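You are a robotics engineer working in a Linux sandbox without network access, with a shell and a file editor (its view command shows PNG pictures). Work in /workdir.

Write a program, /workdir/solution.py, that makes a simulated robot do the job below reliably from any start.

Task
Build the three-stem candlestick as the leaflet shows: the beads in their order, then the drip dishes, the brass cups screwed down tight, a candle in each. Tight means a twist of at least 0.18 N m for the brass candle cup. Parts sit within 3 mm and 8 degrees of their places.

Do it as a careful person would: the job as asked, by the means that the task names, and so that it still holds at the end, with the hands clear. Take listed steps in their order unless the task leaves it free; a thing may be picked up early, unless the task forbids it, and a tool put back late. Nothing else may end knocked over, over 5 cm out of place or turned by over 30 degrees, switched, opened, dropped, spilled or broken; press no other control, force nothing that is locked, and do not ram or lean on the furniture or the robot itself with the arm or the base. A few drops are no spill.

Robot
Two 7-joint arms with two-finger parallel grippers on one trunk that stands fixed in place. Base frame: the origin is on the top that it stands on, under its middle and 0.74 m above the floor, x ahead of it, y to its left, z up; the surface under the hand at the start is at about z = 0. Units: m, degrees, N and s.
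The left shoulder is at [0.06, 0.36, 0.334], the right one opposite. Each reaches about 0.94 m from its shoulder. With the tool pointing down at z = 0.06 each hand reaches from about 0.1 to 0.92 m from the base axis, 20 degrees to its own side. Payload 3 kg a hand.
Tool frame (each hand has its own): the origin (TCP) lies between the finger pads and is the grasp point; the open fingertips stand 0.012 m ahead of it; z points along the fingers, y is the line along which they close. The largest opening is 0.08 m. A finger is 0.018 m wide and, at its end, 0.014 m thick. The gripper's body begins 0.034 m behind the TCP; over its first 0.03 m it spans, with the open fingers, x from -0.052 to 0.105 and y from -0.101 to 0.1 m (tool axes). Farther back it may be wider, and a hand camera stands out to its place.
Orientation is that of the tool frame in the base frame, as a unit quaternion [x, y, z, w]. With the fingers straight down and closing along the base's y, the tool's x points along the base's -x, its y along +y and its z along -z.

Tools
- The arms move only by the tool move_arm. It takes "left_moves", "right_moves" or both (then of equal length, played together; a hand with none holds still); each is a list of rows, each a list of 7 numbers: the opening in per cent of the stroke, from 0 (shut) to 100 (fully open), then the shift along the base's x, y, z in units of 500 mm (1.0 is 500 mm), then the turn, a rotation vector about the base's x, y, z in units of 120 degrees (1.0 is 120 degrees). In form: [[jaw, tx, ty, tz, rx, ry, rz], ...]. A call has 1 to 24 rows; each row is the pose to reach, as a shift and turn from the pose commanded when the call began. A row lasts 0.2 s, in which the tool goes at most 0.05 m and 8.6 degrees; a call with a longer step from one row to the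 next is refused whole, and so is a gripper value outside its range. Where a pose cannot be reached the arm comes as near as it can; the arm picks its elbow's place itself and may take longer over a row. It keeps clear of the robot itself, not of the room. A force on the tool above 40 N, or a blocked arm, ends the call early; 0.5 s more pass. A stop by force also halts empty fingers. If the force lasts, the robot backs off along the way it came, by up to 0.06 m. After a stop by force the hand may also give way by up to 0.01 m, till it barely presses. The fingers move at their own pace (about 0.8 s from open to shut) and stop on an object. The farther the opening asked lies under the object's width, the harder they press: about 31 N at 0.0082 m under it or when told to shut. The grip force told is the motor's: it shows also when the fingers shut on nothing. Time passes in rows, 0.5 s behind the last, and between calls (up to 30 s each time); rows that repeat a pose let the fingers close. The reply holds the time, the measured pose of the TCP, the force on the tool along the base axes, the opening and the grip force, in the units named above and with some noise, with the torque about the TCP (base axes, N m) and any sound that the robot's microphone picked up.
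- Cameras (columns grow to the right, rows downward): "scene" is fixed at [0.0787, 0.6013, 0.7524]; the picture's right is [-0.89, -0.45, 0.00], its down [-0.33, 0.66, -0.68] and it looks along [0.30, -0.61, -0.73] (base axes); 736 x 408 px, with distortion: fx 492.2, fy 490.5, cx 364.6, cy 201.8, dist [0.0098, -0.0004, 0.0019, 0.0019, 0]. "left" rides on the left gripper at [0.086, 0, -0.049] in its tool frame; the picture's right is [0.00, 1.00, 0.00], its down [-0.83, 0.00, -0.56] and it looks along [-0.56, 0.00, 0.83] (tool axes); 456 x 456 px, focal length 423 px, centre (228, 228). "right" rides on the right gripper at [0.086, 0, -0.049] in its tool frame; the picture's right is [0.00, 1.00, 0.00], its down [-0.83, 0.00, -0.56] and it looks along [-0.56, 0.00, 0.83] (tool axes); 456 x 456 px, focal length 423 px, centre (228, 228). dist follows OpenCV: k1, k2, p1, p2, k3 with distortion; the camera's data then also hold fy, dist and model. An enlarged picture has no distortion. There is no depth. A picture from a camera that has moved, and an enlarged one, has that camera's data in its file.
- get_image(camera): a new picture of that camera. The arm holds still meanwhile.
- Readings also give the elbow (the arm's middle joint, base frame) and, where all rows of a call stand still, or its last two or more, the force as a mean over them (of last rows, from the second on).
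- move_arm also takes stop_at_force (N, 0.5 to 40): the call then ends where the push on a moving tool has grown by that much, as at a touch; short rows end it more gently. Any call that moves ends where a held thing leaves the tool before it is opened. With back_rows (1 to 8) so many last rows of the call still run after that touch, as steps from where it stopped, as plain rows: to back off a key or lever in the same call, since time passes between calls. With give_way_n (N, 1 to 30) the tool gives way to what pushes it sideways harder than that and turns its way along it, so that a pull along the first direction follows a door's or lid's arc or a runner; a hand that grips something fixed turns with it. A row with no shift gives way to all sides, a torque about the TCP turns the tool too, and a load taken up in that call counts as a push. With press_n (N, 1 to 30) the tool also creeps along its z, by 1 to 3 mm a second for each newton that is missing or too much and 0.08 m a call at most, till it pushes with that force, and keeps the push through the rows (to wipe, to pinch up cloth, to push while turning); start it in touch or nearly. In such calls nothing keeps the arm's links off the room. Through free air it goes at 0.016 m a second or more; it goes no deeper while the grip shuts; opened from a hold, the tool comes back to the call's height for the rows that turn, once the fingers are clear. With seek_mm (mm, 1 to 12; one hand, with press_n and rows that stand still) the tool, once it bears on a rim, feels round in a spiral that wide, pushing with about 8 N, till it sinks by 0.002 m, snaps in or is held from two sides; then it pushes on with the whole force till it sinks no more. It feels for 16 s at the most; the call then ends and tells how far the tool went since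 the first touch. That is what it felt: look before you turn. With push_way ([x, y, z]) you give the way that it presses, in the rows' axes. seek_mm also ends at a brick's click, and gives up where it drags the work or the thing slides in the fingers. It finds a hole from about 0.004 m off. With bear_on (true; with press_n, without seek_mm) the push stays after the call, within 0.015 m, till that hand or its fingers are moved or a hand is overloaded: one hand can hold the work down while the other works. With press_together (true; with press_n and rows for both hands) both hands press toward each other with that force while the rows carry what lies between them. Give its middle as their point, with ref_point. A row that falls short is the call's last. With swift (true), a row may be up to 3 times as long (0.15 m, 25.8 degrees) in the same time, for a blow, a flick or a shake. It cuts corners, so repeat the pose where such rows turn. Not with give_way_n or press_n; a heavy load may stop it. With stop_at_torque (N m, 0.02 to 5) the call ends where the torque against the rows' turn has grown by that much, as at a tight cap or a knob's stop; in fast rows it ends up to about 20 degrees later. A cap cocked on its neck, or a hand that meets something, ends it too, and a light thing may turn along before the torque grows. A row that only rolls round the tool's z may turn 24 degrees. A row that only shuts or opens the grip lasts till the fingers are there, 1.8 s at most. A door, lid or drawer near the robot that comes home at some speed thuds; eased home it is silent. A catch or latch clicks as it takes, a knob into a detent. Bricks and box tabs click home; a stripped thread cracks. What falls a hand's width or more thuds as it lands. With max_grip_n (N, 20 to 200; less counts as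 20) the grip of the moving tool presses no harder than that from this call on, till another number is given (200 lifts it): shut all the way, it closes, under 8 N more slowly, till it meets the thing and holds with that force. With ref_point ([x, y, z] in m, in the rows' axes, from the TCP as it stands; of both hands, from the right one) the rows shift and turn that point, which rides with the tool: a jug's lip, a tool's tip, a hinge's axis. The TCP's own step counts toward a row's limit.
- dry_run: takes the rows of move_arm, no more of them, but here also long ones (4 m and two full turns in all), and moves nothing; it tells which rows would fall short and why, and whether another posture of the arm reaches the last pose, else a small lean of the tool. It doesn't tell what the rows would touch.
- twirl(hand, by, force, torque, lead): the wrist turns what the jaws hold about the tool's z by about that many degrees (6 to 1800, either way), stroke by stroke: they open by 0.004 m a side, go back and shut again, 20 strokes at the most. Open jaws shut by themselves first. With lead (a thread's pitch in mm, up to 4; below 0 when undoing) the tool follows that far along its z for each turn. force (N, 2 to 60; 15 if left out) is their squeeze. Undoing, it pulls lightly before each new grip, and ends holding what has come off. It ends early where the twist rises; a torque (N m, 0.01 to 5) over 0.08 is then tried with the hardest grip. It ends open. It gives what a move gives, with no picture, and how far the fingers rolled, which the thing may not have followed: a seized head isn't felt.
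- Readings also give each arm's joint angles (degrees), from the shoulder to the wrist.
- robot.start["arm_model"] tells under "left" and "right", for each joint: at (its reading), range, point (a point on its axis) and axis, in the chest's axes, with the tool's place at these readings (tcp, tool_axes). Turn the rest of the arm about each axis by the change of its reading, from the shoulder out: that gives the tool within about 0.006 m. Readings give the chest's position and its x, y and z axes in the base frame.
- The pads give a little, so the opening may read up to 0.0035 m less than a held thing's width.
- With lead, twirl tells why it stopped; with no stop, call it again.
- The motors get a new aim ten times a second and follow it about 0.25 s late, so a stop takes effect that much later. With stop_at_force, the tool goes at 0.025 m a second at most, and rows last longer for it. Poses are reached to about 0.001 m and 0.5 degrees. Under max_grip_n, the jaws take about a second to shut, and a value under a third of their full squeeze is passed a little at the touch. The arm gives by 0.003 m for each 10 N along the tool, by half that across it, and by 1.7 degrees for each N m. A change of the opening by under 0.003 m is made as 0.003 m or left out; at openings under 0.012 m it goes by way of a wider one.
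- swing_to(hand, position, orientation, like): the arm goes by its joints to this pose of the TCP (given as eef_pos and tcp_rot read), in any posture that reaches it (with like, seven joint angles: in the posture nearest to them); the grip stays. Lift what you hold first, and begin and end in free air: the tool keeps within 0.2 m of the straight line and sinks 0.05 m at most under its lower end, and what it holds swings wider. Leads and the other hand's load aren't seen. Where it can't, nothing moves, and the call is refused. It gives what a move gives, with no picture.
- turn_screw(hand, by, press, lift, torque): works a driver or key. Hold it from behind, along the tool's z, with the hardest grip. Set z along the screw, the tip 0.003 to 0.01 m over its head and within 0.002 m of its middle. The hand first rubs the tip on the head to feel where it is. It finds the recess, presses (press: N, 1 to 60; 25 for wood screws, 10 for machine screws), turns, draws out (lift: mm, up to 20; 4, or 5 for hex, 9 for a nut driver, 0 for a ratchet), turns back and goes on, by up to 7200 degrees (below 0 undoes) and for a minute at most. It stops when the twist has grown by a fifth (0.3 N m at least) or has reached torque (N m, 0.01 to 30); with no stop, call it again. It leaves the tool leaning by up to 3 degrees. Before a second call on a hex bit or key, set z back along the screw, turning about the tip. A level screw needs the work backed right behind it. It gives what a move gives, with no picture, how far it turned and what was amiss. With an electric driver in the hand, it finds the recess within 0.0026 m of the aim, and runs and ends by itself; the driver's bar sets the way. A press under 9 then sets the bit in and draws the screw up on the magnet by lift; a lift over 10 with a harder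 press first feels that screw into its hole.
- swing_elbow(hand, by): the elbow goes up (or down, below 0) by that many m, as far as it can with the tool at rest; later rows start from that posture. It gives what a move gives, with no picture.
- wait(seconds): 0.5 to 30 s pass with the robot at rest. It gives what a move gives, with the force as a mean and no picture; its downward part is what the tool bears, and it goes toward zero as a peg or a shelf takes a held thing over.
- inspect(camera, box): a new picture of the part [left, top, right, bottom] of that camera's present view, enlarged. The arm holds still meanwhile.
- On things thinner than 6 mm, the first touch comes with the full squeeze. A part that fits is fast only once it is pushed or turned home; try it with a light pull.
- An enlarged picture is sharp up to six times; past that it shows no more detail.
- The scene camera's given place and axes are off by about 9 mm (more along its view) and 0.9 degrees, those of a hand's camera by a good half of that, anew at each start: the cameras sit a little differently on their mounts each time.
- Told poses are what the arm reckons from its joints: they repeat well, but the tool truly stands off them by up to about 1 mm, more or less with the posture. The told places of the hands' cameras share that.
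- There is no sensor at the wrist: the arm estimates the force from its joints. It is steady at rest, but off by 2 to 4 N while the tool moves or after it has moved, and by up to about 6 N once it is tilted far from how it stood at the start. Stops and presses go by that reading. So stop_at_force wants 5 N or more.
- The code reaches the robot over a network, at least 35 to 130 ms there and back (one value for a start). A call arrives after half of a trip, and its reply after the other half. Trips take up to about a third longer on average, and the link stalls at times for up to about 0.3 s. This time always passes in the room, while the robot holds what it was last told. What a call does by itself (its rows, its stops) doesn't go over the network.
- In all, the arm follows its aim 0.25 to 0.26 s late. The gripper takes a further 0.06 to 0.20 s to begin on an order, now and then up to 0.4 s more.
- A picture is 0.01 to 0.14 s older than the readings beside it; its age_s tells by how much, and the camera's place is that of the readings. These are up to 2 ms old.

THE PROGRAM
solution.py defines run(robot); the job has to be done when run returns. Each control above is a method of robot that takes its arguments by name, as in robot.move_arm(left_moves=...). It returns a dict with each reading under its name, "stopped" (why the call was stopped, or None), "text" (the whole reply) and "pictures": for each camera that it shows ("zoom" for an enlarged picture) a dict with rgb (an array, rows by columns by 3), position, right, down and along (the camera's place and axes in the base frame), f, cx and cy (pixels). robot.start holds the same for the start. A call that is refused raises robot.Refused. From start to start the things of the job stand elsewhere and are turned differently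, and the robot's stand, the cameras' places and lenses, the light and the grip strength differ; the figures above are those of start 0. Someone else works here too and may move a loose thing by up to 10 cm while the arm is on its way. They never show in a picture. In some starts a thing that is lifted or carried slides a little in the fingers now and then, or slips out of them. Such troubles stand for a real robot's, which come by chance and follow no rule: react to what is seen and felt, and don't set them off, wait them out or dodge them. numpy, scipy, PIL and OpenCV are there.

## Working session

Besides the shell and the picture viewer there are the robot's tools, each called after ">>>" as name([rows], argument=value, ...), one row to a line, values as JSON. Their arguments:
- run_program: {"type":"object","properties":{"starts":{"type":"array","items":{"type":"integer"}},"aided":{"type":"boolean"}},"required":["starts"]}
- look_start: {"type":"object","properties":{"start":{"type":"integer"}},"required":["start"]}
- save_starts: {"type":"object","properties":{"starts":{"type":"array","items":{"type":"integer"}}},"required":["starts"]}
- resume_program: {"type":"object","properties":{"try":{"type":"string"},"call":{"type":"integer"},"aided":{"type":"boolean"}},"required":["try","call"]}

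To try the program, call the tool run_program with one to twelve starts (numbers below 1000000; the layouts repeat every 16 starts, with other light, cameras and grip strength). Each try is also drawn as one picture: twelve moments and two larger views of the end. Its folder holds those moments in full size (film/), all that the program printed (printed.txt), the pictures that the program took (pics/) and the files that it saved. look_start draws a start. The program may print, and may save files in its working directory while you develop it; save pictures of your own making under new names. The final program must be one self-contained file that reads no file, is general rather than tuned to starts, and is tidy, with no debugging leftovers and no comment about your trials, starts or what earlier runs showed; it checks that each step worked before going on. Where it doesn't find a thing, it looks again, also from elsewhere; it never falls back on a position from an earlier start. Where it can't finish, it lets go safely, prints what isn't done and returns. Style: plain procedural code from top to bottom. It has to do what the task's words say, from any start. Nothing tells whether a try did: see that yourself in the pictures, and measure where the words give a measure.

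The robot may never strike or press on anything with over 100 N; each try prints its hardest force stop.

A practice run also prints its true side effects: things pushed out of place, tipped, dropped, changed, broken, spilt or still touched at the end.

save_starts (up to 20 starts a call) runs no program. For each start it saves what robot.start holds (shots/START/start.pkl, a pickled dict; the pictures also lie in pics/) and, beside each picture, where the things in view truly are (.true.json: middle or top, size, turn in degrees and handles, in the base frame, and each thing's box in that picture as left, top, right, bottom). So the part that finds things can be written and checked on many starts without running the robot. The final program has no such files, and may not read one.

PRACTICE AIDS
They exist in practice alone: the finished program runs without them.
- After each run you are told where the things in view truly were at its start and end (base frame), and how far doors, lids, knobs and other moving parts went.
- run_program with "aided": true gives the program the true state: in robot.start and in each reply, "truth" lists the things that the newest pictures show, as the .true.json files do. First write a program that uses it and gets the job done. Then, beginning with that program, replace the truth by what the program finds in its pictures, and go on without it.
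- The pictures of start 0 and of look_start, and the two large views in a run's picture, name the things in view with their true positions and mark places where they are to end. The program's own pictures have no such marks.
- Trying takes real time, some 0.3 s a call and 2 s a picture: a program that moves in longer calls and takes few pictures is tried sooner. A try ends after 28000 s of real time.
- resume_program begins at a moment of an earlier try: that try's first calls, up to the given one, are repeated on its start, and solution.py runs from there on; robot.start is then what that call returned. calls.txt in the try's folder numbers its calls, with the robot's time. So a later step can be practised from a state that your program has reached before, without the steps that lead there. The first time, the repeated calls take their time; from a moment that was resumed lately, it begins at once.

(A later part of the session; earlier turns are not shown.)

```bash
cd /workdir && cat src/i_*.py src/j_*.py
```

```text
# --------------------------------------------------------- finding the parts

def floor_at(points):
    """The height of what a part would lie on there: table, board or stand."""
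    heights = np.zeros(np.shape(points)[:-1])
    for shape in (world["floors"][1], stand_base()):
        heights[distance_to(shape, points * np.array([1, 1, 0])) < 0] = shape["half"][2]
    return heights


def depth_below(name, axes):
    """How far the part reaches below its middle when its axis points that way."""
    rise = np.asarray(axes)[..., 2:]
    radii, heights = KINDS[name]["outline"].T
    return (np.sqrt(np.clip(1 - rise ** 2, 0, 1)) * radii - rise * heights).max(-1)


def axis_guesses(name):
    """The ways in which such a part can come to rest."""
    level = fan(UP[None], 16)[0]
    tilts = np.radians(RESTING_TILTS.get(name, (25, 50, 70, 90)))
    ends = [UP, -UP] if name in ("cup", "dish") else [UP]
    return np.vstack(ends + [np.sin(tilt) * level + np.cos(tilt) * UP for tilt in tilts])


def kinds_of(colour):
    return [name for name, shape in KINDS.items() if shape["colour"] == colour and name != "tip"]


def best_fit(colour, views, guess, height_give, reaches):
    """The part of that colour that suits the pictures best; `guess` gives a kind's first centres and axes."""
    parts = []
    for name in kinds_of(colour):
        give = (0.02, 0.02, height_give, 0.2 if name in ("candle", "cup", "yellow") else 1.0)
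        centre, axis, score = fit(name, views, *guess(name), give, reaches)
        axis = -axis if KINDS[name]["either way"] and axis[2] < 0 else axis
        parts.append({"kind": name, "centre": centre, "axis": axis, "score": score, "sure": False, "tried": []})
    return max(parts, key=lambda part: part["score"])


def along_ray(name, view, pixel):
    """Resting poses of a part that shows at the pixel."""
    axes = axis_guesses(name)
    shifts = np.repeat((-0.03, 0, 0.03) if name == "candle" else 0, len(axes))[:, None]
    axes = np.resize(axes, (len(shifts), 3))
    heights = floor_at(at_height(view, pixel, 0.04)) + depth_below(name, axes)[:, None] + shifts * axes[:, 2:]
    return at_height(view, pixel, heights) - shifts * axes, axes


def is_hidden(view, point, shapes):
    eye = view["told"][:3, 3]
    sight = point + np.linspace(0, 0.4, 60)[:, None] * unit(eye - point)
    return any(distance_to(shape, sight).min() < 0 for shape in shapes)


def find_parts(views):
    """The loose parts that the pictures show."""
    screens = robot_shapes(views[0]["hand"]) + world["room"] + stand_shapes()
    parts = []
    for colour in ("red", "green", "blue", "purple", "orange", "yellow", "white"):
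        tried = []
        for view in views:
            for pixel in spots(view, colour, KINDS[kinds_of(colour)[0]]["radius"]):
                point = at_height(view, pixel, floor_at(at_height(view, pixel, 0.04)) + 0.016)
                known = [part_shape(part) for part in parts if KINDS[part["kind"]]["colour"] == colour]
                if is_hidden(view, point, screens + known) or any(np.linalg.norm(point - p) < 0.008 for p in tried):
                    continue
                tried.append(point)
                crops = [crop(other, point, 0.09 if colour == "red" else 0.05) for other in views if not is_hidden(other, point, screens)]
                part = best_fit(colour, [c for c in crops if c], lambda name: along_ray(name, view, pixel), 0.001, (8, 4, 2))
                if part["score"] > -0.05:
                    parts.append(part)
    parts.sort(key=lambda part: -part["score"])
    return [part for i, part in enumerate(parts) if all(distance_to(part_shape(p), part["centre"]) > 0.003 for p in parts[:i])]


def resting_near(name, centre):
    """Resting poses of a part at about that place, on each floor that is close by."""
    axes = axis_guesses(name)
    floors = np.unique(floor_at(around(centre, 0.02, 0.02)))
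    heights = (floors[:, None] + depth_below(name, axes)).reshape(-1, 1)
    return centre * (1, 1, 0) + heights * UP, np.tile(axes, (len(floors), 1))


def socket_evidence(views, part):
    """Above zero if the pictures show the cup's socket at the head of its axis, below zero if at the foot."""
    evidence = 0.0
    spokes = fan(part["axis"][None], 24)[0]
    for view in views:
        eye = camera_pose(view)[:3, 3]
        facing = unit(eye - part["centre"]) @ part["axis"]
        if abs(facing) > 0.3:
            face = part["centre"] + np.sign(facing) * part["axis"] * KINDS["cup"]["height"] / 2
            rings = project(view, face + np.arange(3, 12.6, 0.5)[:, None, None] * MM * spokes).astype(np.float32)
            steps = np.abs(np.diff(cv2.remap(tints(view["rgb"], 0.8)[..., 1], rings, None, cv2.INTER_LINEAR), axis=0))
            bore, socket = (np.percentile(steps[ring].max(0), 35) for ring in (slice(0, 6), slice(15, 19)))
            note("end", facing, bore, socket)
            evidence += np.sign(facing) * np.clip(np.log((socket + 0.01) / (bore + 0.01)), -1.5, 1.5)
    return evidence


def settle(part):
    """Where a part all but stands or lies flat on its floor, take it to do so exactly."""
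    rise = part["axis"][2]
    axis = np.sign(rise) * UP if abs(rise) > 0.994 else unit(part["axis"] * (1, 1, 0)) if abs(rise) < 0.04 else part["axis"]
    height = floor_at(part["centre"]) + depth_below(part["kind"], axis)
    if abs(part["centre"][2] - height) < 0.0025:
        part.update(centre=np.array([*part["centre"][:2], height]), axis=axis)


def least_score(name):
    """Under this score a fit is taken for a chance likeness; many things look somewhat like a white dish."""
    return 0.25 if name == "dish" else 0.05


def measure(colour, views, centre):
    """The part that these close-ups show; `sure` tells whether its pose is beyond doubt."""
    directions = np.array([unit(centre - view["told"][:3, 3]) for view in views])
    spread = angle_between(directions[:, None], directions).max()
    part = best_fit(colour, views, lambda name: resting_near(name, centre), 0.012 if spread > 25 else 0.001, (8, 4, 2, 1.2, 0.8))
    part["sure"] = spread > 25 and part["score"] > least_score(part["kind"]) + 0.15
    if part["kind"] == "cup":
        evidence = socket_evidence(views, part)
        part["axis"] = part["axis"] * (1 if evidence >= 0 else -1)
        part["sure"] = part["sure"] and abs(evidence) > 0.8
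    settle(part)
    return part


def facing(axis):
    """The wish for a view that shows one end of a lying part."""
    return lambda directions: 4 * np.clip(0.65 - np.abs(directions @ axis), 0, None)


def study(hand, part):
    """Measure a part from several sides; tell whether this hand's camera could see its place at all."""
    colour, views = KINDS[part["kind"]]["colour"], []
    for count in range(4):
        fresh, end_on = unlike(views), facing(part["axis"] * (count > 0 and abs(part["axis"][2]) < 0.6))
        wide = look_at(hand, part["centre"], 0.21, lambda directions: fresh(directions) + end_on(directions))
        view = wide and close_up(wide, part["centre"], 0.06 if colour == "red" else 0.045)
        if not view or any(angle_between(view["told"][:3, 2], old["told"][:3, 2]) < 5 for old in views):
            break
        views.append(view)
        part.update(measure(colour, views, part["centre"]), tried=part["tried"])
        truth_of(part["kind"], part["centre"])
        note("study", hand, part["kind"], part["centre"], part["axis"], part["score"], part["sure"])
        if part["sure"] or (count > 0 and part["score"] < least_score(part["kind"])):
            break
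    return bool(views)


def far_hand(point):
    """The hand that reaches a place best: the one from the other side."""
    return "left" if point[1] < 0 else "right"


def survey(hand, widely=False):
    """Pictures of the table from above."""
    places = [(0.38, 0), (0.4, -0.26), (0.15, -0.17), (0.15, 0.17), (0.4, 0.26)]
    if widely:
        places += [(0.3, 0.5), (0.55, 0.38), (0.27, 0.1), (0.05, 0.13), (0.05, -0.13), (0.27, -0.1), (0.55, -0.36), (0.3, -0.48)]
    views = [look_at(hand, np.array([*place, 0]), 0.53, from_above) for place in places]
    return [view for view in views if view]


def colour_of(part):
    return KINDS[part["kind"]]["colour"]


def doubt(part):
    part.update(sure=False, tried=[])


def forget(part):
    world["parts"] = [other for other in world["parts"] if other is not part]


def namesakes(part, parts, reach):
    """Those of the parts that have this one's colour and lie within reach of it."""
    return [other for other in parts if other is not part and colour_of(other) == colour_of(part)
            and np.linalg.norm((other["centre"] - part["centre"])[:2]) < reach]


def note_parts(views):
    """Bring the list of loose parts up to date; those that have not moved keep what is known of them."""
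    known, found = world["parts"], find_parts(views)
    world["parts"] = [next((old for old in namesakes(part, known, 0.007) if old["sure"]), part) for part in found]
    world["parts"] += [{**old, "score": 0, "sure": False, "tried": []} for old in known if not namesakes(old, found, 0.007)]
    world["rack"] += [cylinder(part["centre"] * (1, 1, 0), UP, RACK_REACH, RACK_TOP)
                      for part in found if part["kind"] == "candle" and part["axis"][2] > 0.9]


def is_spurious(part):
    """Whether it is another sighting of a known part, or all loose parts of its colour are accounted for."""
    sure = [other for other in world["parts"] if other["sure"]]
    names = kinds_of(colour_of(part))
    loose = sum(name in names for name, _ in JOB) - sum(name in names for stack in world["stacks"] for name in stack)
    return bool(namesakes(part, sure, 0.012)) or len(namesakes(part, sure, np.inf)) >= loose


def study_new_parts():
    """Study what has only been seen from afar, the plain sightings first, with both hands where doubt remains."""
    for faint_too in (False, True):
        first = world["working hand"]
        for hand, any_side in ((first, False), (OTHER[first], True), (first, True)):
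            for part in sorted(world["parts"], key=lambda part: part["centre"][1]):
                due = (faint_too or part["score"] > least_score(part["kind"])) and (any_side or far_hand(part["centre"]) == hand)
                if not part["sure"] and is_spurious(part):
                    forget(part)
                elif not part["sure"] and due and hand not in part["tried"]:
                    take_turn(hand)
                    part["tried"].append(hand)
                    if study(hand, part) and (part["score"] < least_score(part["kind"]) or is_spurious(part)):
                        forget(part)


# ------------------------------------------------------------------ planning

APPROACH = 0.04     # the straight stretch before and after a grip
JAW_PLAY = 0.012    # how much wider than a part the fingers open
GRIP_DEPTH = 0.0045  # how far ahead of the TCP a part is held
FIRST_TURN = 160    # degrees that a cup is turned before the fingers first let go of it
OFF_STEM = 0.06     # a lift that takes any held part off its stem
HOVER_GAP = 0.04    # between a held part and its stem while both are looked at


def grip_for(name, slant, above_middle=None):
    """The part's pose in the tool frame, such that it is upright when the tool leans by `slant`."""
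    above_middle = GRIP_ABOVE_MIDDLE.get(name, 0) if above_middle is None else above_middle
    rotation = tool_rotation(0, -slant)
    return pose(GRIP_DEPTH * UP - above_middle * rotation[:, 2], rotation)


def slant_of(grip):
    return np.degrees(np.arctan2(grip[0, 2], -grip[2, 2]))


def lying_lean(grip):
    """The tool's lean at which the held part lies level."""
    return slant_of(grip) - np.copysign(90, slant_of(grip))


def open_width(name, grip):
    return 2 * depth_below(name, np.outer((1, -1), grip[1, 2] * UP)).max() + JAW_PLAY


def spun(centre, axis):
    """A round part's poses for all its turns about its axis; the first has its y level."""
    return np.array([pose(centre, upright_to(axis) @ turn(UP, bearing(axis) + spin)) for spin in range(0, 360, 10)])


def times_tried(hand, poses):
    """How often the hand has already made for each of the poses, or one much like it, in this step."""
    count = np.zeros(len(poses))
    for T in world["tried"][hand]:
        count += (np.linalg.norm((poses - T)[:, :3, 3], axis=1) < 0.02) & (np.abs(poses - T)[:, :3, :3].max((1, 2)) < 0.4)
    return count


def usable(hand, part, opening, poses, extra_cost=0.0, stem=None):
    """Those tool poses that the open hand can go to and leave, as (cost, pose, posture), the best first."""
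    shapes = robot_shapes(hand, other_parked=True) + things(part, stem)
    balls = gripper_balls(opening)
    keep = np.flatnonzero(poses[:, 2, 2] < -0.3)
    keep = keep[tool_clearance(poses[keep], balls, world["floors"]) > 0]
    gaps = np.full(len(keep), FAR_ENOUGH)
    ways = [backed] + [raised] * (part["kind"] == "candle")
    for stage in [poses] + [way(poses, distance) for distance in (APPROACH / 2, APPROACH) for way in ways]:
        gaps = np.minimum(gaps, hand_clearance(stage[keep], balls, shapes))
        keep, gaps = keep[gaps > -0.002], gaps[gaps > -0.002]
    costs = (extra_cost + 4 * times_tried(hand, poses))[keep] + 4 * np.clip(1 - gaps / 0.015, 0, None) ** 2
    keep, costs = keep[np.argsort(costs)[:72]], np.sort(costs)[:72]
    if len(keep) == 0:
        return []
    q, strains = postures_for(hand, [way(poses[keep], APPROACH) for way in ways] + [poses[keep]], shapes + world["floors"])
    costs += strains
    return [(costs[i], poses[keep[i]], q[i]) for i in np.argsort(costs) if np.isfinite(costs[i])]


def dearer(options, extra_cost):
    return [(cost + extra_cost, T, q) for cost, T, q in options]


def picks(hand, part, grip):
    axes = [part["axis"], -part["axis"]] if KINDS[part["kind"]]["either way"] else [part["axis"]]
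    poses = np.concatenate([spun(part["centre"], axis) for axis in axes]) @ np.linalg.inv(grip)
    askew = np.abs(poses[:, 2, 1])
    return usable(hand, part, open_width(part["kind"], grip), poses[askew < 0.6], 3 * askew[askew < 0.6])


def release_height(name, stem, grip):
    """How high the part's middle is when it is let go: at its seat, or as low as the stem's tip lets the hand go."""
    return max(seat(name, stem)[2], TIPS[stem, 2] - 0.029 - grip[2, 3])


def roll_room(hand, q):
    """How many degrees the wrist can roll from that posture in the sense that screws a cup on."""
    arm = world["arms"][hand]
    return np.degrees(np.max((arm["range"][6] - q[6]) * np.sign(arm["axis"][6] @ arm["tool"][:3, 2])))


def mountings(hand, part, grip, stem):
    poses = spun(on_stem(stem, release_height(part["kind"], stem, grip)), UP) @ np.linalg.inv(grip)
    options = usable(hand, part, open_width(part["kind"], grip), poses, abs(slant_of(grip)) / 15, stem)
    if part["kind"] == "cup":
        options = [(cost + max(0, FIRST_TURN + 15 - roll_room(hand, q)) / 30, T, q) for cost, T, q in options]
    return sorted(options, key=lambda option: option[0])


def free_spots(part, hands):
    """Roomy, level places within easy reach of one of these hands, as (place, bearing for the part's axis, cost)."""
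    grid = apply(world["floors"][1]["pose"], around(np.zeros(3), BOARD_HALF[1], 0.02))
    grid = grid[(grid[:, 0] > 0.12) & (grid[:, 0] < 0.5)]
    radius = KINDS[part["kind"]]["radius"]
    floors = floor_at(grid[:, None] + (radius + 0.018) * fan(UP[None], 8))
    spans = np.array([np.linalg.norm((grid - world["arms"][hand]["point"][0])[:, :2], axis=1) for hand in hands])
    level = (np.ptp(floors, axis=1) == 0) & (floors[:, 0] < STAND_HALF[2]) & ((spans > 0.33) & (spans < 0.78)).any(0)
    grid = grid[level] + floors[level, :1] * UP
    shapes = robot_shapes(hands[0], other_parked=True) + things(part)
    room = np.min([distance_to(shape, grid + 0.025 * UP) for shape in shapes], 0).clip(max=0.09)
    places = []
    for i in np.argsort(0.02 * np.abs(grid[:, 1]) - room):
        if room[i] > radius + 0.015 and all(np.linalg.norm(grid[i] - p) > 0.055 for p, _ in places):
            places.append((grid[i], 20 * (0.09 - room[i])))
    return [(place, heading, cost) for place, cost in places[:14] for heading in range(0, 360, 20)]


def set_downs(hand, part, grip, lean, spots):
    """The ways to bring the held part down on one of the spots with the tool at that lean."""
    axis = tool_rotation(0, lean) @ grip[:3, 2]
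    poses = [pose(place + depth_below(part["kind"], axis) * UP, tool_rotation(heading - bearing(axis), lean)) for place, heading, _ in spots]
    return spots and usable(hand, part, open_width(part["kind"], grip), poses @ pose(-grip[:3, 3]), np.array([cost for _, _, cost in spots]))


def stand_ups(hand, part, grip, spots):
    """The ways to set the held part down upright, or so nearly so that it drops flat by itself."""
    slant = slant_of(grip)
    for lean in sorted(range(-40, 65, 5), key=lambda lean: abs(lean - slant)):
        options = abs(lean - slant) < RIGHTS_ITSELF.get(part["kind"], 16) and set_downs(hand, part, grip, lean, spots)
        if options:
            return dearer(options, abs(lean - slant) / 8)
    return []


def handy_lies(part, spots):
    """The spots from which the part, if it lay there, could be stood up, with what that would cost."""
    lies = []
    for hand in HANDS:
        for grip in (grip_for(part["kind"], 60), grip_for(part["kind"], -40)):
            ends = stand_ups(hand, part, grip, spots)
            for cost, T, _ in ends and set_downs(hand, part, grip, lying_lean(grip), spots)[:40]:
                centre, axis = (T @ grip)[:3, 3], (T @ grip)[:3, 2]
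                lies.append((centre - depth_below(part["kind"], axis) * UP, bearing(axis), cost + ends[0][0]))
    return lies


def cheapest(starts, goals):
    """The best plan that begins with one of `starts`, each (hand, grip, picks), and ends at one of `goals(hand, grip)`."""
    starts = [(hand, grip, dearer(options, 0.7 * (hand != world["working hand"]))) for hand, grip, options in starts if options]
    best, least_end = None, np.inf
    for hand, grip, options in sorted(starts, key=lambda start: start[2][0][0]):
        ends = (best is None or options[0][0] + 0.3 + least_end / 2 < best["cost"]) and goals(hand, grip)
        if ends and (best is None or options[0][0] + ends[0][0] < best["cost"]):
            best = {"cost": options[0][0] + ends[0][0], "hand": hand, "grip": grip, "picks": options, "goals": ends}
            least_end = ends[0][0]
    return best


def starts_with(part, slants, above_middle=None):
    grips = [grip_for(part["kind"], slant, above_middle) for slant in slants]
    return [(hand, grip, dearer(picks(hand, part, grip), abs(slant_of(grip)) / 90)) for hand in HANDS for grip in grips]


def plan_mounting(part, stem):
    slants = (0, 20, -20, 40, 55, -45, 70) if part["kind"] == "candle" else (0,)
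    plan = cheapest(starts_with(part, slants), lambda hand, grip: mountings(hand, part, grip, stem))
    return plan and {**plan, "stem": stem}


def plan_standing(part, spots):
    slants = (0, 20, -20, 35, -35, -42, -48, 45, 52, 60, 70) + (90, -90) * (part["kind"] == "dish")
    return cheapest(starts_with(part, slants), lambda hand, grip: stand_ups(hand, part, grip, spots))


def plan_laying(part, spots):
    """Lay a part that stands on its head on its side."""
    lies = handy_lies(part, spots)
    starts = starts_with(part, (130, 140, 150, -130, -140, -150), -0.4 * KINDS[part["kind"]]["height"] / 2)
    return cheapest(starts, lambda hand, grip: set_downs(hand, part, grip, lying_lean(grip), lies))


def plan_shifting(part, spots):
    """Take the part in any way that the hand fits in, and put it down as it lies where it is easier to get at."""
    shape, axis = KINDS[part["kind"]], part["axis"]
    lying = abs(axis[2]) < 0.5
    turns = np.array([tool_rotation(yaw, lean) for yaw in range(0, 360, 4) for lean in range(-36, 53, 4)])
    lengthwise = np.abs(turns[:, :, 1] @ axis)
    opening = min(open_width(part["kind"], pose(rotation=turn((1, 0, 0), 45 * lying))), FULL_OPENING)
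    poses, costs = [], []
    for along in (-1, -0.5, 0, 0.5, 1):
        off_middle = 0.3 * along * shape["height"] * (axis @ turns) * (1, 0, 1)
        poses += [pose(part["centre"], R) @ pose(off - GRIP_DEPTH * UP) for R, off in zip(turns, off_middle)]
        costs += list(along ** 2 + 5 * lengthwise * np.sqrt(1.04 - lengthwise ** 2) + 50 * (lengthwise * shape["height"] > 0.04))
    resting = pose(part["centre"], upright_to(axis))
    starts = [(hand, np.linalg.inv(option[1]) @ resting, [option]) for hand in HANDS
              for option in usable(hand, part, opening, np.array(poses), np.array(costs))[:4]]
    spots = lying and handy_lies(part, spots) or [(place, heading, cost + 6) for place, heading, cost in spots]
    return cheapest(starts, lambda hand, grip: set_downs(hand, part, grip, lean_of(resting @ np.linalg.inv(grip)), spots))


def plan_for(part, stem):
    """What to do next with the part: mount it if that can be done, else stand it up, else move it somewhere better."""
    mounting = part["sure"] and plan_mounting(part, stem)
    if mounting and mounting["cost"] < 5:
        return mounting
    spots = free_spots(part, [hand for hand in HANDS if mountings(hand, part, grip_for(part["kind"], 0), stem)] or HANDS)
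    standing = (part["sure"] or part["axis"][2] > 0.9) and plan_standing(part, spots)
    if mounting and (not standing or mounting["cost"] < standing["cost"] + 2):
        return mounting
    if standing and standing["cost"] < 5:
        return standing
    plans = [standing, plan_shifting(part, spots), part["axis"][2] < -0.5 and plan_laying(part, spots)]
    return min((plan for plan in plans if plan), key=lambda plan: plan["cost"] + 2 * (plan is not standing), default=None)
```

```bash
cd /workdir && cat src/k_*.py src/l_*.py; cat dev/note.py dev/live.py dev/off.py dev/ed.py dev/build.sh dev/probe_head.py dev/show.sh dev/brief.sh
```

```text
# ------------------------------------------------------------------ handling

def checked(stopped, doing):
    if stopped:
        raise Setback(f"stopped while {doing}: {stopped}")


def is_at(hand, T):
    return np.linalg.norm((tool_pose(hand) - T)[:3, 3]) < 0.0035


def can_slide(hand, T):
    text = call("dry_run", **rows_through(hand, line(tool_pose(hand), T, 0.01)))["text"]
    note("dry run", text if "fall short" in text else "")
    return "fall short" not in text


def go_near(hand, options, offset):
    """Travel to the offset pose of the best option that can be got to; return that option's pose."""
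    for _, T, q in options[:8]:
        world["tried"][hand].append(T)
        near, reached = inverse(hand, offset(T)[None], [q])
        if reached[0] and travel(hand, near[0]):
            checked(slide(hand, offset(T)), "closing in")
            if is_at(hand, offset(T)) and can_slide(hand, T):
                return T
    raise Setback(f"the {hand} arm found no way")


def last_look(hand, part):
    """See that the part is still there, and where exactly; return how far it is from where it was expected."""
    view = close_up(steady_picture(hand), part["centre"], 0.06 if part["kind"] == "candle" else 0.045)
    doubt(part)
    if view:
        guesses = around(part["centre"], 0.012, 0.006)
        centre, axis, score = fit(part["kind"], [view], guesses, part["axis"], (0.02, 0.02, 1e-4, 0.1), (5, 2.5, 1.2, 0.8))
        note("last look", part["kind"], centre - part["centre"], angle_between(axis, part["axis"]), score)
        truth_of(part["kind"], centre)
        if score > 0.08 and np.linalg.norm(centre - part["centre"]) < 0.012 and angle_between(axis, part["axis"]) < 15:
            return centre - part["centre"]
    raise Setback(f"the {part['kind']} part is not where it was")


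def grasp(hand, part, grip, options):
    name, shape = part["kind"], KINDS[part["kind"]]
    opening = open_width(name, grip)
    narrowest = min(2 * shape["radius"], shape["height"] if abs(grip[1, 2]) > 0.3 else 1)
    take_turn(hand)
    set_jaws(hand, opening)
    T = go_near(hand, options, lambda T: backed(T, APPROACH))
    T = shifted(T, last_look(hand, part))
    checked(slide(hand, backed(T, APPROACH - 0.005)), "lining up")
    checked(slide(hand, T, 0.003, stop_at_force=8), "reaching for a part")
    if not is_at(hand, T):
        raise Setback(f"the hand did not get down to the {name} part")
    set_jaws(hand, 0, max_grip_n=HANDLING_GRIP)
    note("grip", grip_width(hand), (np.linalg.inv(T) @ tool_pose(hand)[:, 3])[:3])
    if not narrowest - 0.005 < grip_width(hand) < opening - JAW_PLAY + 0.003:
        set_jaws(hand, opening)
        raise Setback(f"the fingers did not close on the {name} part as they should")
    short_by = (np.linalg.inv(tool_pose(hand)) @ T)[:3, 3] * (1, 0, 1)
    world["held"], world["last taken"] = {"hand": hand, "part": part, "grip": shifted(grip, short_by)}, part
    truth_in_hand()


def is_held():
    held = world["held"]
    return bool(held) and grip_width(held["hand"]) > 0.008


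def check_grip():
    if not is_held():
        raise Setback("the part has left the fingers")


def lift(hand, way, distance=APPROACH):
    checked(slide(hand, way(tool_pose(hand), distance), 0.01), "lifting a part")
    check_grip()


def part_with():
    """From here on the part is not being carried; it is taken to be where the fingers have it now."""
    held, world["held"] = world["held"], None
    place = tool_pose(held["hand"]) @ held["grip"]
    held["part"].update(centre=place[:3, 3], axis=place[:3, 2])


def let_go(hand):
    if world["held"]:
        part_with()
    set_jaws(hand, grip_width(hand) + JAW_PLAY)
    checked(slide(hand, backed(tool_pose(hand), APPROACH), 0.012), "drawing back")


def set_down(hand, options):
    T = go_near(hand, options, lambda T: backed(T, APPROACH))
    truth_in_hand()
    checked(slide(hand, backed(T, 0.015), 0.004, stop_at_force=8), "lowering a part")
    stopped = slide(hand, raised(T, -0.001), 0.0015, stop_at_force=5)
    note("set down", stopped, tool_pose(hand)[:3, 3] - T[:3, 3])
    check_grip()
    let_go(hand)


# ----------------------------------------------------------- work on a stem

def line_up(hand, stem):
    """Look at the stem; return the tool's pose with the held part's foot on the stem's top."""
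    held = world["held"]
    seen = sight_crown(steady_picture(hand), stem, 0.012)
    truth_in_hand()
    if not seen:
        raise Setback("the stem is not where it was")
    top = seen[0] + (KINDS["cup"]["height"] / 2 if crown(stem)[0] == "cup" else 0) * UP
    now = tool_pose(hand) @ held["grip"]
    upright = pose(top + KINDS[held["part"]["kind"]]["height"] / 2 * UP, upright_to(now[:3, 2]).T @ now[:3, :3])
    return upright @ np.linalg.inv(held["grip"])


def sink(hand, height):
    """Lower the held part until it bears, or the tool is down at that height."""
    T = tool_pose(hand)
    stopped = slide(hand, raised(T, height - T[2, 3]), 0.0025, stop_at_force=7)
    note("sink", tool_pose(hand)[2, 3] - height, stopped, world["readings"][hand + "_wrist_force"])
    check_grip()


def feel_in(hand):
    """Feel round for the hole; tell whether the part went into it."""
    stopped = move(hand, np.array([tool_pose(hand)] * 2), press_n=8, seek_mm=6, push_way=[0, 0, -1])
    note("seek", stopped, tool_pose(hand)[:3, 3])
    return "sank" in (stopped or "")


def roll(hand, degrees, **options):
    T = tool_pose(hand)
    turns = np.linspace(0, degrees, int(np.ceil(abs(degrees) / 16)) + 1)[1:]
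    return move(hand, np.array([T @ pose(rotation=turn(UP, by)) for by in turns]), **options)


def enter(hand, name, touching, way_down):
    """Bring the part down from the tool's height at which it touches; tell whether it went on, or in."""
    def depth():
        return touching - tool_pose(hand)[2, 3]

    lowest = touching - way_down - 0.006 * (name == "candle")
    sink(hand, lowest)
    if name == "cup":
        return depth() < 0.0065 and (depth() > 0.0022 or feel_in(hand))
    if depth() < 0.009 and feel_in(hand):
        sink(hand, lowest)
    return depth() > 0.009


def put_on(hand, stem, options):
    """Bring the held part over the stem and down on it as far as it has to go."""
    name, grip = world["held"]["part"]["kind"], world["held"]["grip"]
    foot = crown(stem)[1] + (KINDS["cup"]["height"] / 2 if name == "candle" else 0)
    way_down = foot + KINDS[name]["height"] / 2 - release_height(name, stem, grip)
    go_near(hand, options, lambda T: raised(T, way_down + HOVER_GAP))
    for _ in range(2):
        T = line_up(hand, stem)
        checked(slide(hand, raised(T, 0.012), 0.01), "nearing the stem")
        if enter(hand, name, T[2, 3], way_down):
            note("put on", name, T[:3, 3] - tool_pose(hand)[:3, 3], way_down)
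            truth_near(name)
            return
        if name == "cup":
            roll(hand, -16)
        checked(slide(hand, raised(T, HOVER_GAP), 0.01), "lifting a part")
    raise Setback(f"the {name} part did not go onto its stem")


def screw_down(hand):
    """Run the cup down until it bears on the dish and the twist has risen to TIGHT."""
    for by, torque in ((1500, TIGHT), (800, TIGHT), (120, TIGHT - 0.05)):
        stopped = call("twirl", hand=hand, by=by, force=60, torque=torque, lead=PITCH / MM)["stopped"]
        world["opening"][hand] = grip_width(hand)
        note("twirl", tool_pose(hand)[:3, 3], world["readings"]["text"][world["readings"]["text"].find("fingers rolled"):])
        truth_near("cup"); truth_near("base")
        if stopped:
            break
    world["tight"] = "rose to the torque asked" in (stopped or "")


def unscrew(hand):
    """Undo a cup that has got tight before it was home, and keep hold of it."""
    world["tight"] = False
    for _ in range(3):
        stopped = call("twirl", hand=hand, by=-1000, force=60, lead=-PITCH / MM)["stopped"]
        note("untwirl", tool_pose(hand)[:3, 3], world["readings"]["text"][world["readings"]["text"].find("fingers rolled"):])
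        if stopped:
            break


def rise_on_stem(hand, name, stem):
    """How far above its seat a part of that kind stands upright on the stem; None if it doesn't."""
    place, views = seat(name, stem), []
    guesses = np.concatenate([around(place + rise * UP, 0.004, 0.004) for rise in (0, 0.006, 0.012, 0.02)])
    for count in range(5):
        wide = look_at(hand, place, 0.21, unlike(views)) if count else steady_picture(hand)
        view = wide and close_up(wide, place, 0.06 if name == "candle" else 0.045)
        views += [view] if view else []
        if view and len(views) > 1:
            centre, axis, score = fit(name, views[-2:], guesses, UP, (0.008, 0.008, 0.02, 0.1), (4, 2, 1.2, 0.8))
            note("seated", name, centre - place, angle_between(axis, UP), score)
            truth_of(name, centre)
            if score > least_score(name) + 0.15 and np.linalg.norm((centre - place)[:2]) < 0.008 and angle_between(axis, UP) < 7:
                return centre[2] - place[2]
    return None


def is_home(name, rise):
    return rise is not None and abs(rise) < SEATED and (name != "cup" or world["tight"])


def confirm(hand, name, stem):
    if name == "cup":
        locate_stand(hand, stem)
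    if not is_home(name, rise_on_stem(hand, name, stem)):
        raise Setback(f"the {name} part does not sit on its stem as it should")


def mount(hand, stem, options):
    name = world["held"]["part"]["kind"]
    put_on(hand, stem, options)
    if name == "cup":
        part_with()
        checked(roll(hand, FIRST_TURN, press_n=3, max_grip_n=200), "starting the thread")
        screw_down(hand)
    let_go(hand)
    confirm(hand, name, stem)


# ------------------------------------------------------------------- the job

def get_bearings():
    """Find the stand, calibrate both cameras on it, and survey the table."""
    world["room"] = room_about(pose((0.3, 0, 0)), pose((0.46, 0, 0)), 0.6) + [box(pose((0.4, 0, 0)), (0.25, 0.6, 0.14))]
    take_turn("left")
    locate_stand("left")
    views = survey("left")
    measure_room(views)
    calibrate("left")
    measure_room(views)
    note_parts(views)
    take_turn("right")
    calibrate("right")
    study_new_parts()


def next_move(name, stem):
    """The part to take next, and the plan for it: one of that kind if any can be got at, else one that is in the way."""
    wanted = [part for part in world["parts"] if part["kind"] == name]
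    choices = []
    for part in sorted(wanted, key=lambda part: (-round(part["axis"][2], 1), np.linalg.norm(part["centre"] - on_stem(stem, 0)))):
        plan = plan_for(part, stem)
        if plan:
            note("plan", name, part["centre"], part["axis"], plan["hand"], slant_of(plan["grip"]), plan["grip"][1, 2], plan["cost"], plan.get("stem"))
            choices.append((plan["cost"] + 5 * (not part["sure"]), part, plan))
            if choices[-1][0] < 4:
                break
    if choices:
        return min(choices, key=lambda choice: choice[0])[1:]
    for part in wanted:
        for other in sorted(world["parts"], key=lambda other: np.linalg.norm(other["centre"] - part["centre"]))[1:]:
            spots = [spot for spot in free_spots(other, HANDS) if np.linalg.norm(spot[0] - part["centre"]) > 0.2]
            plan = np.linalg.norm(other["centre"] - part["centre"]) < 0.15 and plan_shifting(other, spots)
            if plan:
                return other, plan
    raise Setback(f"no {name} part is to be found within reach")


def advance(name, stem):
    """Bring a part of that kind one move nearer to its stem; tell whether it is home."""
    study_new_parts()
    part, plan = next_move(name, stem)
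    grasp(plan["hand"], part, plan["grip"], plan["picks"])
    lift(plan["hand"], raised if part["kind"] == "candle" else backed)
    if "stem" in plan:
        mount(plan["hand"], stem, plan["goals"])
    else:
        set_down(plan["hand"], plan["goals"])
    return "stem" in plan


def get_clear(hand):
    """Bring the hand, with what it still holds, clear of what it was working on."""
    call("wait", seconds=1)
    if world["held"] and not is_held():
        part_with()
    if not world["held"] and world["opening"][hand] == 0:
        set_jaws(hand, grip_width(hand) + JAW_PLAY)
    if tool_clearance(tool_pose(hand)[None], carried_balls(hand), world["floors"] + things())[0] < SWING_ROOM:
        slide(hand, (raised if world["held"] else backed)(tool_pose(hand), OFF_STEM), 0.008)


def put_down(hand):
    """Put what the hand still holds on a free spot."""
    if world["held"]:
        part, grip = world["held"]["part"], world["held"]["grip"]
        spots = free_spots(part, HANDS)
        set_down(hand, stand_ups(hand, part, grip, spots) or set_downs(hand, part, grip, lying_lean(grip), spots))


def finish(name, stem, rise):
    """Take hold of a part that is on its stem but not home; screw it down, or take it off to start afresh."""
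    part, grip = world["last taken"], grip_for(name, 0)
    part.update(centre=seat(name, stem) + rise * UP, axis=UP)
    options = {hand: picks(hand, part, grip) for hand in HANDS}
    hand = min(HANDS, key=lambda hand: options[hand][0][0] if options[hand] else np.inf)
    grasp(hand, part, grip, options[hand])
    if name != "cup" or world["tight"]:
        if name == "cup":
            unscrew(hand)
        lift(hand, raised, OFF_STEM)
        mount(hand, stem, mountings(hand, part, grip, stem))
    else:
        part_with()
        screw_down(hand)
        let_go(hand)
        confirm(hand, name, stem)


def recover(name, stem):
    """After a setback, look at everything afresh; tell whether the part is home after all."""
    hand = world["working hand"]
    get_clear(hand)
    take_turn(hand)
    locate_stand(hand, stem)
    rise = rise_on_stem(hand, name, stem) if world["last taken"] and not world["held"] else None
    if rise is None:
        world["tight"] = False
        put_down(hand)
        note_parts(survey(hand, widely=world["setbacks"] > 1))
    elif not is_home(name, rise):
        finish(name, stem, rise)
    return rise is not None


def do_step(name, stem):
    """Carry out one step of the leaflet; tell whether it has been seen to be done."""
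    world.update({"tight": False, "last taken": None, "setbacks": 0, "tried": {hand: [] for hand in HANDS}})
    action = advance
    for _ in range(MOST_MOVES):
        try:
            if action(name, stem):
                forget(world["last taken"])
                world["stacks"][stem].append(name)
                return True
            action = advance
        except Setback as setback:
            print(f"{name} for stem {stem + 1}: {setback}")
            action = recover
            world["setbacks"] += 1
            if world["setbacks"] > MOST_SETBACKS:
                break
    return False


def withdraw():
    hand = world["working hand"]
    get_clear(hand)
    put_down(hand)
    take_turn(hand)
    travel(hand, np.radians(READY))


def persist(action):
    """Try something up to three times; tell whether it worked."""
    for _ in range(3):
        try:
            action()
            return True
        except Setback as setback:
            print(setback)
    return False


def run(robot):
    world.update({"robot": robot, "readings": robot.start, "held": None, "stand": None, "parts": [], "stacks": [[], [], []],
                  "floors": [box(pose((0, 0, -0.5)), (3, 3, 0.5))], "rack": [],
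                  "arms": {hand: read_arm(robot.start, hand) for hand in HANDS}, "working hand": "left",
                  "opening": dict.fromkeys(HANDS, FULL_OPENING), "mount error": dict.fromkeys(HANDS, np.eye(4))})
    steps = list(JOB)
    if persist(get_bearings):
        while steps and do_step(*steps[0]):
            steps.pop(0)
    if not persist(withdraw) and is_held():
        hand = world["working hand"]
        slide(hand, raised(tool_pose(hand), -tool_pose(hand)[2, 3]), 0.005, stop_at_force=6)
        set_jaws(hand, grip_width(hand) + JAW_PLAY)
    for name, stem in steps:
        print(f"not done: {name} on stem {stem + 1}")


def note(*a):
    if NOTES: print(f"   [{world['readings']['t']:.1f}]",*[np.round(v*(1000 if np.size(v)>1 and np.abs(v).max()<.03 else 1),1 if np.size(v)>1 and np.abs(v).max()<.03 else 4).tolist() if isinstance(v,(np.ndarray,float,np.floating)) else v for v in a],flush=True)
NOTES=True
NAMES=dict(green='green',blue='blue',purple='purple',yellow='yellow',orange='orange d',dish='dish',cup='cup',candle='red candle',base='base')
def nearest_truth(k,p):
    C=[o for o in world['readings'].get('truth',[]) if NAMES[k] in o['name'] and 'rack' not in o['name']]
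    return min(C,key=lambda o:np.linalg.norm(o['centre']-p)) if C else None
def truth_in_hand():
    h=world['held']; T=tool_pose(h['hand']); o=nearest_truth(h['part']['kind'],T[:3,3])
    if o: note('     truth in hand',(np.linalg.inv(T)@np.r_[o['centre'],1])[:3]-h['grip'][:3,3],'tilt',o['tilt'],'expected',angle_between((T@h['grip'])[:3,2],UP))
def truth_near(k):
    o=nearest_truth(k,tool_pose(world['working hand'])[:3,3])
    if o: note('     truth',o['centre'],o['yaw'],o['tilt'])
def truth_of(k,c):
    o=nearest_truth(k,c)
    if o: note('     off truth',c-np.array(o['centre']),'true tilt',o['tilt'])


import pickle as _pk
_call,_advance,_recover=call,advance,recover
_seen=[]; _n=[0]
def call(control,**a):
    _n[0]+=1
    r=_call(control,**a)
    if control in('move_arm','swing_to','twirl'):
        h=a.get('hand') or ('left' if 'left_moves' in a else 'right')
        print(_n[0],r['t'],control,h,r[h+'_eef_pos'],r[h+'_joint angles'],r[h+'_grip_width'],r[h+'_wrist_force'],r['stopped'],file=open('moves.txt','a'))
    txt=r.get('text','')
    if 'sound' in txt or 'heard' in txt: note('SOUND',[l for l in txt.split('\n') if 'sound' in l or 'heard' in l])
    for o in r.get('truth',[]):
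        c=np.array(o['centre'])
        if min(np.linalg.norm(c-tool_pose(h)[:3,3]) for h in HANDS)<.045 and world['held']: continue
        if not any(n==o['name'] and np.linalg.norm(c-p)<.004 for n,p in _seen):
            if r['t']>60 and c[2]<.07 or any(n==o['name'] for n,_ in _seen) and not any(k in o['name'] for k in('bead','dish','cup','red candle')): note('NEWPOS',_n[0],o['name'],o['centre'],o['yaw'],o.get('tilt'))
            _seen.append((o['name'],c))
    return r
def _dump(tag):
    _pk.dump((_n[0],tag,{k:v for k,v in world.items() if k not in('robot','readings')}),open('worlds.pkl','ab'))
    note('==',*tag,'call',_n[0])
def advance(n,s): _dump(('advance',n,s)); return _advance(n,s)
def recover(n,s): _dump(('recover',n,s)); return _recover(n,s)
# offline: restore a dumped world
import pickle,ast,re,time,numpy as np
exec(open('/workdir/dev/lib.py').read()); NOTES=False
np.set_printoptions(precision=3,suppress=True,linewidth=200)
def dumps(run):
    f=open(f'/workdir/runs/{run}/worlds.pkl','rb'); out=[]
    try:
        while True: out.append(pickle.load(f))
    except EOFError: return out
def load(run,call_no):
    n,tag,w=[d for d in dumps(run) if d[0]<=call_no][-1]
    world.clear(); world.update(w); R={'t':0}
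    for l in open(f'/workdir/runs/{run}/moves.txt'):
        m=re.match(r'(\d+) \S+ \S+ (\w+) (\[.*?\]) (\[.*?\]) (\S+)',l)
        if int(m.group(1))<=call_no:
            h=m.group(2); R[h+'_joint angles']=ast.literal_eval(m.group(4)); R[h+'_grip_width']=float(m.group(5))
            T=forward(h,np.radians(R[h+'_joint angles']))[0][0]; R[h+'_eef_pos']=ast.literal_eval(m.group(3)); R[h+'_tcp_rot']=Rotation.from_matrix(T[:3,:3]).as_quat()
    world['readings']=R
    return tag
def sub(f,a,b,n=1):
    f='/workdir/src/'+f; s=open(f).read(); assert s.count(a)>=1,(f,a)
    if n==1: assert s.count(a)==1,(f,a,s.count(a))
    open(f,'w').write(s.replace(a,b))
def between(f,a,b,new):
    f='/workdir/src/'+f; s=open(f).read(); i=s.index(a); j=s.index(b,i+1) if b else len(s)
    open(f,'w').write(s[:i]+new+s[j:])
#!/bin/bash
# usage: build.sh out extra-files...
cd /workdir; out=$1; shift; cat src/[a-y]_*.py "$@" > $out


def restore(robot,run,call_no):
    import pickle
    f=open(f'/workdir/runs/{run}/worlds.pkl','rb'); last=None
    try:
        while True:
            n,tag,w=pickle.load(f)
            if n<=call_no: last=(n,tag,w)
    except EOFError: pass
    world.update(last[2]); world.update(robot=robot,readings=robot.start)
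    print('restored',last[0],last[1])
    return last[1]
def tail():
    t=world['readings']['text']; return t[t.find('chest axes'):].split('\n',1)[-1] if 'chest axes' in t else t
#!/bin/bash
# show.sh run from_t to_t
awk -v a=${2:-0} -v b=${3:-99999} '{ if (match($0,/^   \[[0-9.]+\]/)) t=substr($0,5,RLENGTH-5)+0; if (t>=a && t<=b) print }' runs/$1/printed.txt | grep -v "candidate\|crown\| end " | sed 's/the commanded pose.*got//; s/the force on the tool changed by as much as was asked/FORCE/' | cut -c1-200
#!/bin/bash
for r in "$@"; do echo "#### $r"; grep -v "^   \[" runs/$r/printed.txt | cut -c1-170 | uniq -c; grep "SOUND" runs/$r/printed.txt | head; done
```

```bash
cd /workdir && dev/brief.sh 037_start13 && dev/show.sh 037_start13 1500 2400 | head -90 && awk '$1>=995 && $1<=1030' runs/037_start13/moves.txt
```

```text
#### 037_start13
      1 yellow for stem 2: stopped while reaching for a part: stopped in row 12 (left hand): the force on the tool changed by as much as was asked; the commanded pose now lies on
      1 yellow for stem 2: stopped while reaching for a part: stopped in row 13 (left hand): the force on the tool changed by as much as was asked; the commanded pose now lies on
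      1 yellow for stem 2: stopped while reaching for a part: stopped in row 11 (right hand): the force on the tool changed by as much as was asked; the commanded pose now lies o
      1 cup for stem 1: the left arm found no way
      8 cup for stem 1: the stand is not to be seen
      1 the left arm found no way
      1 not done: cup on stem 1
      1 not done: cup on stem 3
      1 not done: cup on stem 2
      1 not done: candle on stem 1
      1 not done: candle on stem 3
      1 not done: candle on stem 2
   [1501.2] grip 0.053 [-0.4, -0.1, 0.0]
   [1501.2]      truth in hand [0.8, 0.4, -0.4] tilt 33 expected 34.0629
   [1509.7] dry run 
   [1509.7]      truth in hand [1.4, -0.5, -0.1] tilt 6 expected 7.1491
   [1514.6] set down None [0.9, 0.7, 0.1]
   [1515.6] NEWPOS 947 drip dish [0.382, 0.219, 0.02] 139.0 0
   [1517.0] == advance dish 1 call 948
   [1531.4]      off truth [-0.1, -0.2, 0.0] true tilt 0
   [1531.4] study right dish [0.3819, 0.2188, 0.02] [0.0, 0.0, 1.0] 0.8954 False
   [1536.4]      off truth [0.1, -0.2, 0.0] true tilt 0
   [1536.4] study right dish [0.3821, 0.2188, 0.02] [0.0, 0.0, 1.0] 0.8695 True
   [1536.4] plan dish [0.3821, 0.2188, 0.02] [0.0, 0.0, 1.0] right 0.0 0.0 0.3029 1
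   [1545.4] dry run 
   [1546.6] last look dish [-0.2, 0.0, -0.0] 0.2681 1.0332
   [1546.6]      off truth [-0.2, -0.2, -0.0] true tilt 0
   [1552.4] grip 0.0528 [-0.0, -0.1, 0.1]
   [1552.4]      truth in hand [-0.2, 0.1, -0.0] tilt 0 expected 0.2562
   [1559.1] dry run 
   [1560.4]      truth in hand [-0.4, -0.4, -0.4] tilt 0 expected 0.1146
   [1564.7] sink 0.0004 None [0.2, 0.8, 1.6]
   [1564.7] put on dish [0.4, 0.6, 13.6] 0.014
   [1564.7]      truth [0.334, 0.0, 0.134] -161.0 1
   [1573.6] seated dish [-0.9, -0.8, 0.1] 0.3043 0.8328
   [1573.6]      off truth [0.0, -0.7, 0.1] true tilt 0
   [1573.6] == advance cup 0 call 989
   [1573.6] plan cup [0.0868, 0.1133, 0.0134] [-0.0548, 0.9985, 0.0] left -82.0 0.02 1.6301 None
   [1602.5] dry run 
   [1603.7] last look cup [-0.2, 0.9, 0.0] 0.2584 0.7219
   [1603.7]      off truth [-0.4, 0.2, -0.6] true tilt 90
   [1609.0] grip 0.0274 [-0.0, 0.0, -0.2]
   [1609.0]      truth in hand [0.3, -0.4, -0.6] tilt 90 expected 89.7915
cup for stem 1: the left arm found no way
   [1610.5] == recover cup 0 call 1005
cup for stem 1: the stand is not to be seen
   [1628.4] == recover cup 0 call 1007
cup for stem 1: the stand is not to be seen
   [1659.7] == recover cup 0 call 1008
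cup for stem 1: the stand is not to be seen
   [1689.8] == recover cup 0 call 1009
cup for stem 1: the stand is not to be seen
   [1720.6] == recover cup 0 call 1010
cup for stem 1: the stand is not to be seen
   [1751.9] == recover cup 0 call 1011
cup for stem 1: the stand is not to be seen
   [1783.1] == recover cup 0 call 1012
cup for stem 1: the stand is not to be seen
   [1813.2] == recover cup 0 call 1013
cup for stem 1: the stand is not to be seen
the left arm found no way
   [1912.0] dry run 
   [1912.0]      truth in hand [0.6, 0.5, -1.0] tilt 90 expected 90.2021
   [1916.9] set down None [0.3, -0.0, -0.2]
   [1917.9] NEWPOS 1026 brass candle cup [0.399, 0.278, 0.026] -51.0 90
not done: cup on stem 1
not done: cup on stem 3
not done: cup on stem 2
not done: candle on stem 1
not done: candle on stem 3
not done: candle on stem 2
995 1600.3 swing_to left [0.1463, 0.1195, 0.0977] [67.6, 3.4, -6.1, 156.6, -162.4, -13.2, -43.1] 0.039 [-0.3, -1.1, -0.7] None
996 1601.7 swing_to left [0.0865, 0.1199, 0.0571] [54.4, 8.5, 12.2, 163.0, -137.2, -1.4, -64.4] 0.039 [-0.7, -1.0, -1.1] None
997 1602.5 move_arm left [0.0872, 0.1192, 0.0584] [54.5, 8.5, 11.6, 162.7, -137.1, -2.2, -64.9] 0.039 [-0.4, -1.2, -0.4] None
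1002 1604.8 move_arm left [0.0863, 0.1196, 0.0524] [52.0, 10.2, 14.7, 162.0, -139.6, -1.0, -62.4] 0.039 [-0.4, -0.8, 0.4] None
1003 1607.8 move_arm left [0.0867, 0.1148, 0.018] [48.4, 19.2, 18.9, 158.9, -143.4, 5.6, -58.7] 0.039 [-1.5, -0.2, -1.6] None
1004 1609.0 move_arm left [0.0866, 0.1149, 0.018] [48.4, 19.2, 18.9, 159.0, -143.4, 5.6, -58.7] 0.0274 [-1.2, -0.2, -1.7] None
1005 1610.5 move_arm left [0.0859, 0.1202, 0.0574] [55.1, 8.4, 10.8, 163.3, -134.9, -1.7, -67.3] 0.0274 [-0.1, -0.6, -2.3] None
1007 1628.4 move_arm left [0.086, 0.1195, 0.104] [162.8, 2.5, -85.1, 159.0, -164.6, -13.6, -24.9] 0.0274 [-1.7, -1.0, -1.7] None
1017 1901.1 move_arm left [0.2833, 0.0313, 0.15] [115.9, -12.4, -68.7, 159.0, -91.4, 18.2, 8.0] 0.0274 [-0.7, -0.6, -2.3] None
1018 1906.5 move_arm left [0.4111, 0.2571, 0.1928] [78.5, -35.7, -66.6, 156.4, -44.6, 52.1, 66.3] 0.0274 [-1.5, -1.3, -2.6] None
1019 1907.9 move_arm left [0.4049, 0.2824, 0.1994] [71.4, -39.2, -66.5, 157.2, -37.2, 53.3, 77.3] 0.0274 [0.4, -0.6, -2.4] None
1021 1911.2 swing_to left [0.4052, 0.2816, 0.0701] [13.2, 6.4, 0.3, 160.0, 18.5, 19.3, 34.4] 0.0274 [-0.3, -0.7, -2.4] None
1022 1912.0 move_arm left [0.4042, 0.2823, 0.0695] [12.8, 6.5, 0.6, 160.0, 19.9, 19.5, 33.5] 0.0274 [-0.3, -1.1, -2.4] None
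1024 1914.1 move_arm left [0.4031, 0.2799, 0.0444] [12.0, 12.0, 2.8, 158.8, 23.8, 15.3, 30.0] 0.0274 [0.0, -0.4, -1.4] None
1025 1916.9 move_arm left [0.4008, 0.2784, 0.0298] [11.7, 15.1, 3.8, 158.3, 25.3, 12.8, 29.6] 0.0274 [-0.6, -1.2, -2.7] None
1026 1917.9 move_arm left [0.4004, 0.2784, 0.0288] [11.6, 15.4, 3.9, 158.2, 25.4, 12.6, 29.5] 0.0393 [-0.6, -1.0, -1.6] None
1027 1919.3 move_arm left [0.4039, 0.2817, 0.0683] [13.8, 6.7, -0.2, 159.9, 19.0, 19.5, 34.4] 0.0393 [-0.5, 0.1, -1.5] None
1028 1921.9 swing_to left [0.4268, 0.3597, 0.4481] [0.2, -34.9, -0.1, 134.9, -0.2, 80.2, 0.2] 0.0393 [-0.4, -0.8, -1.4] None
```

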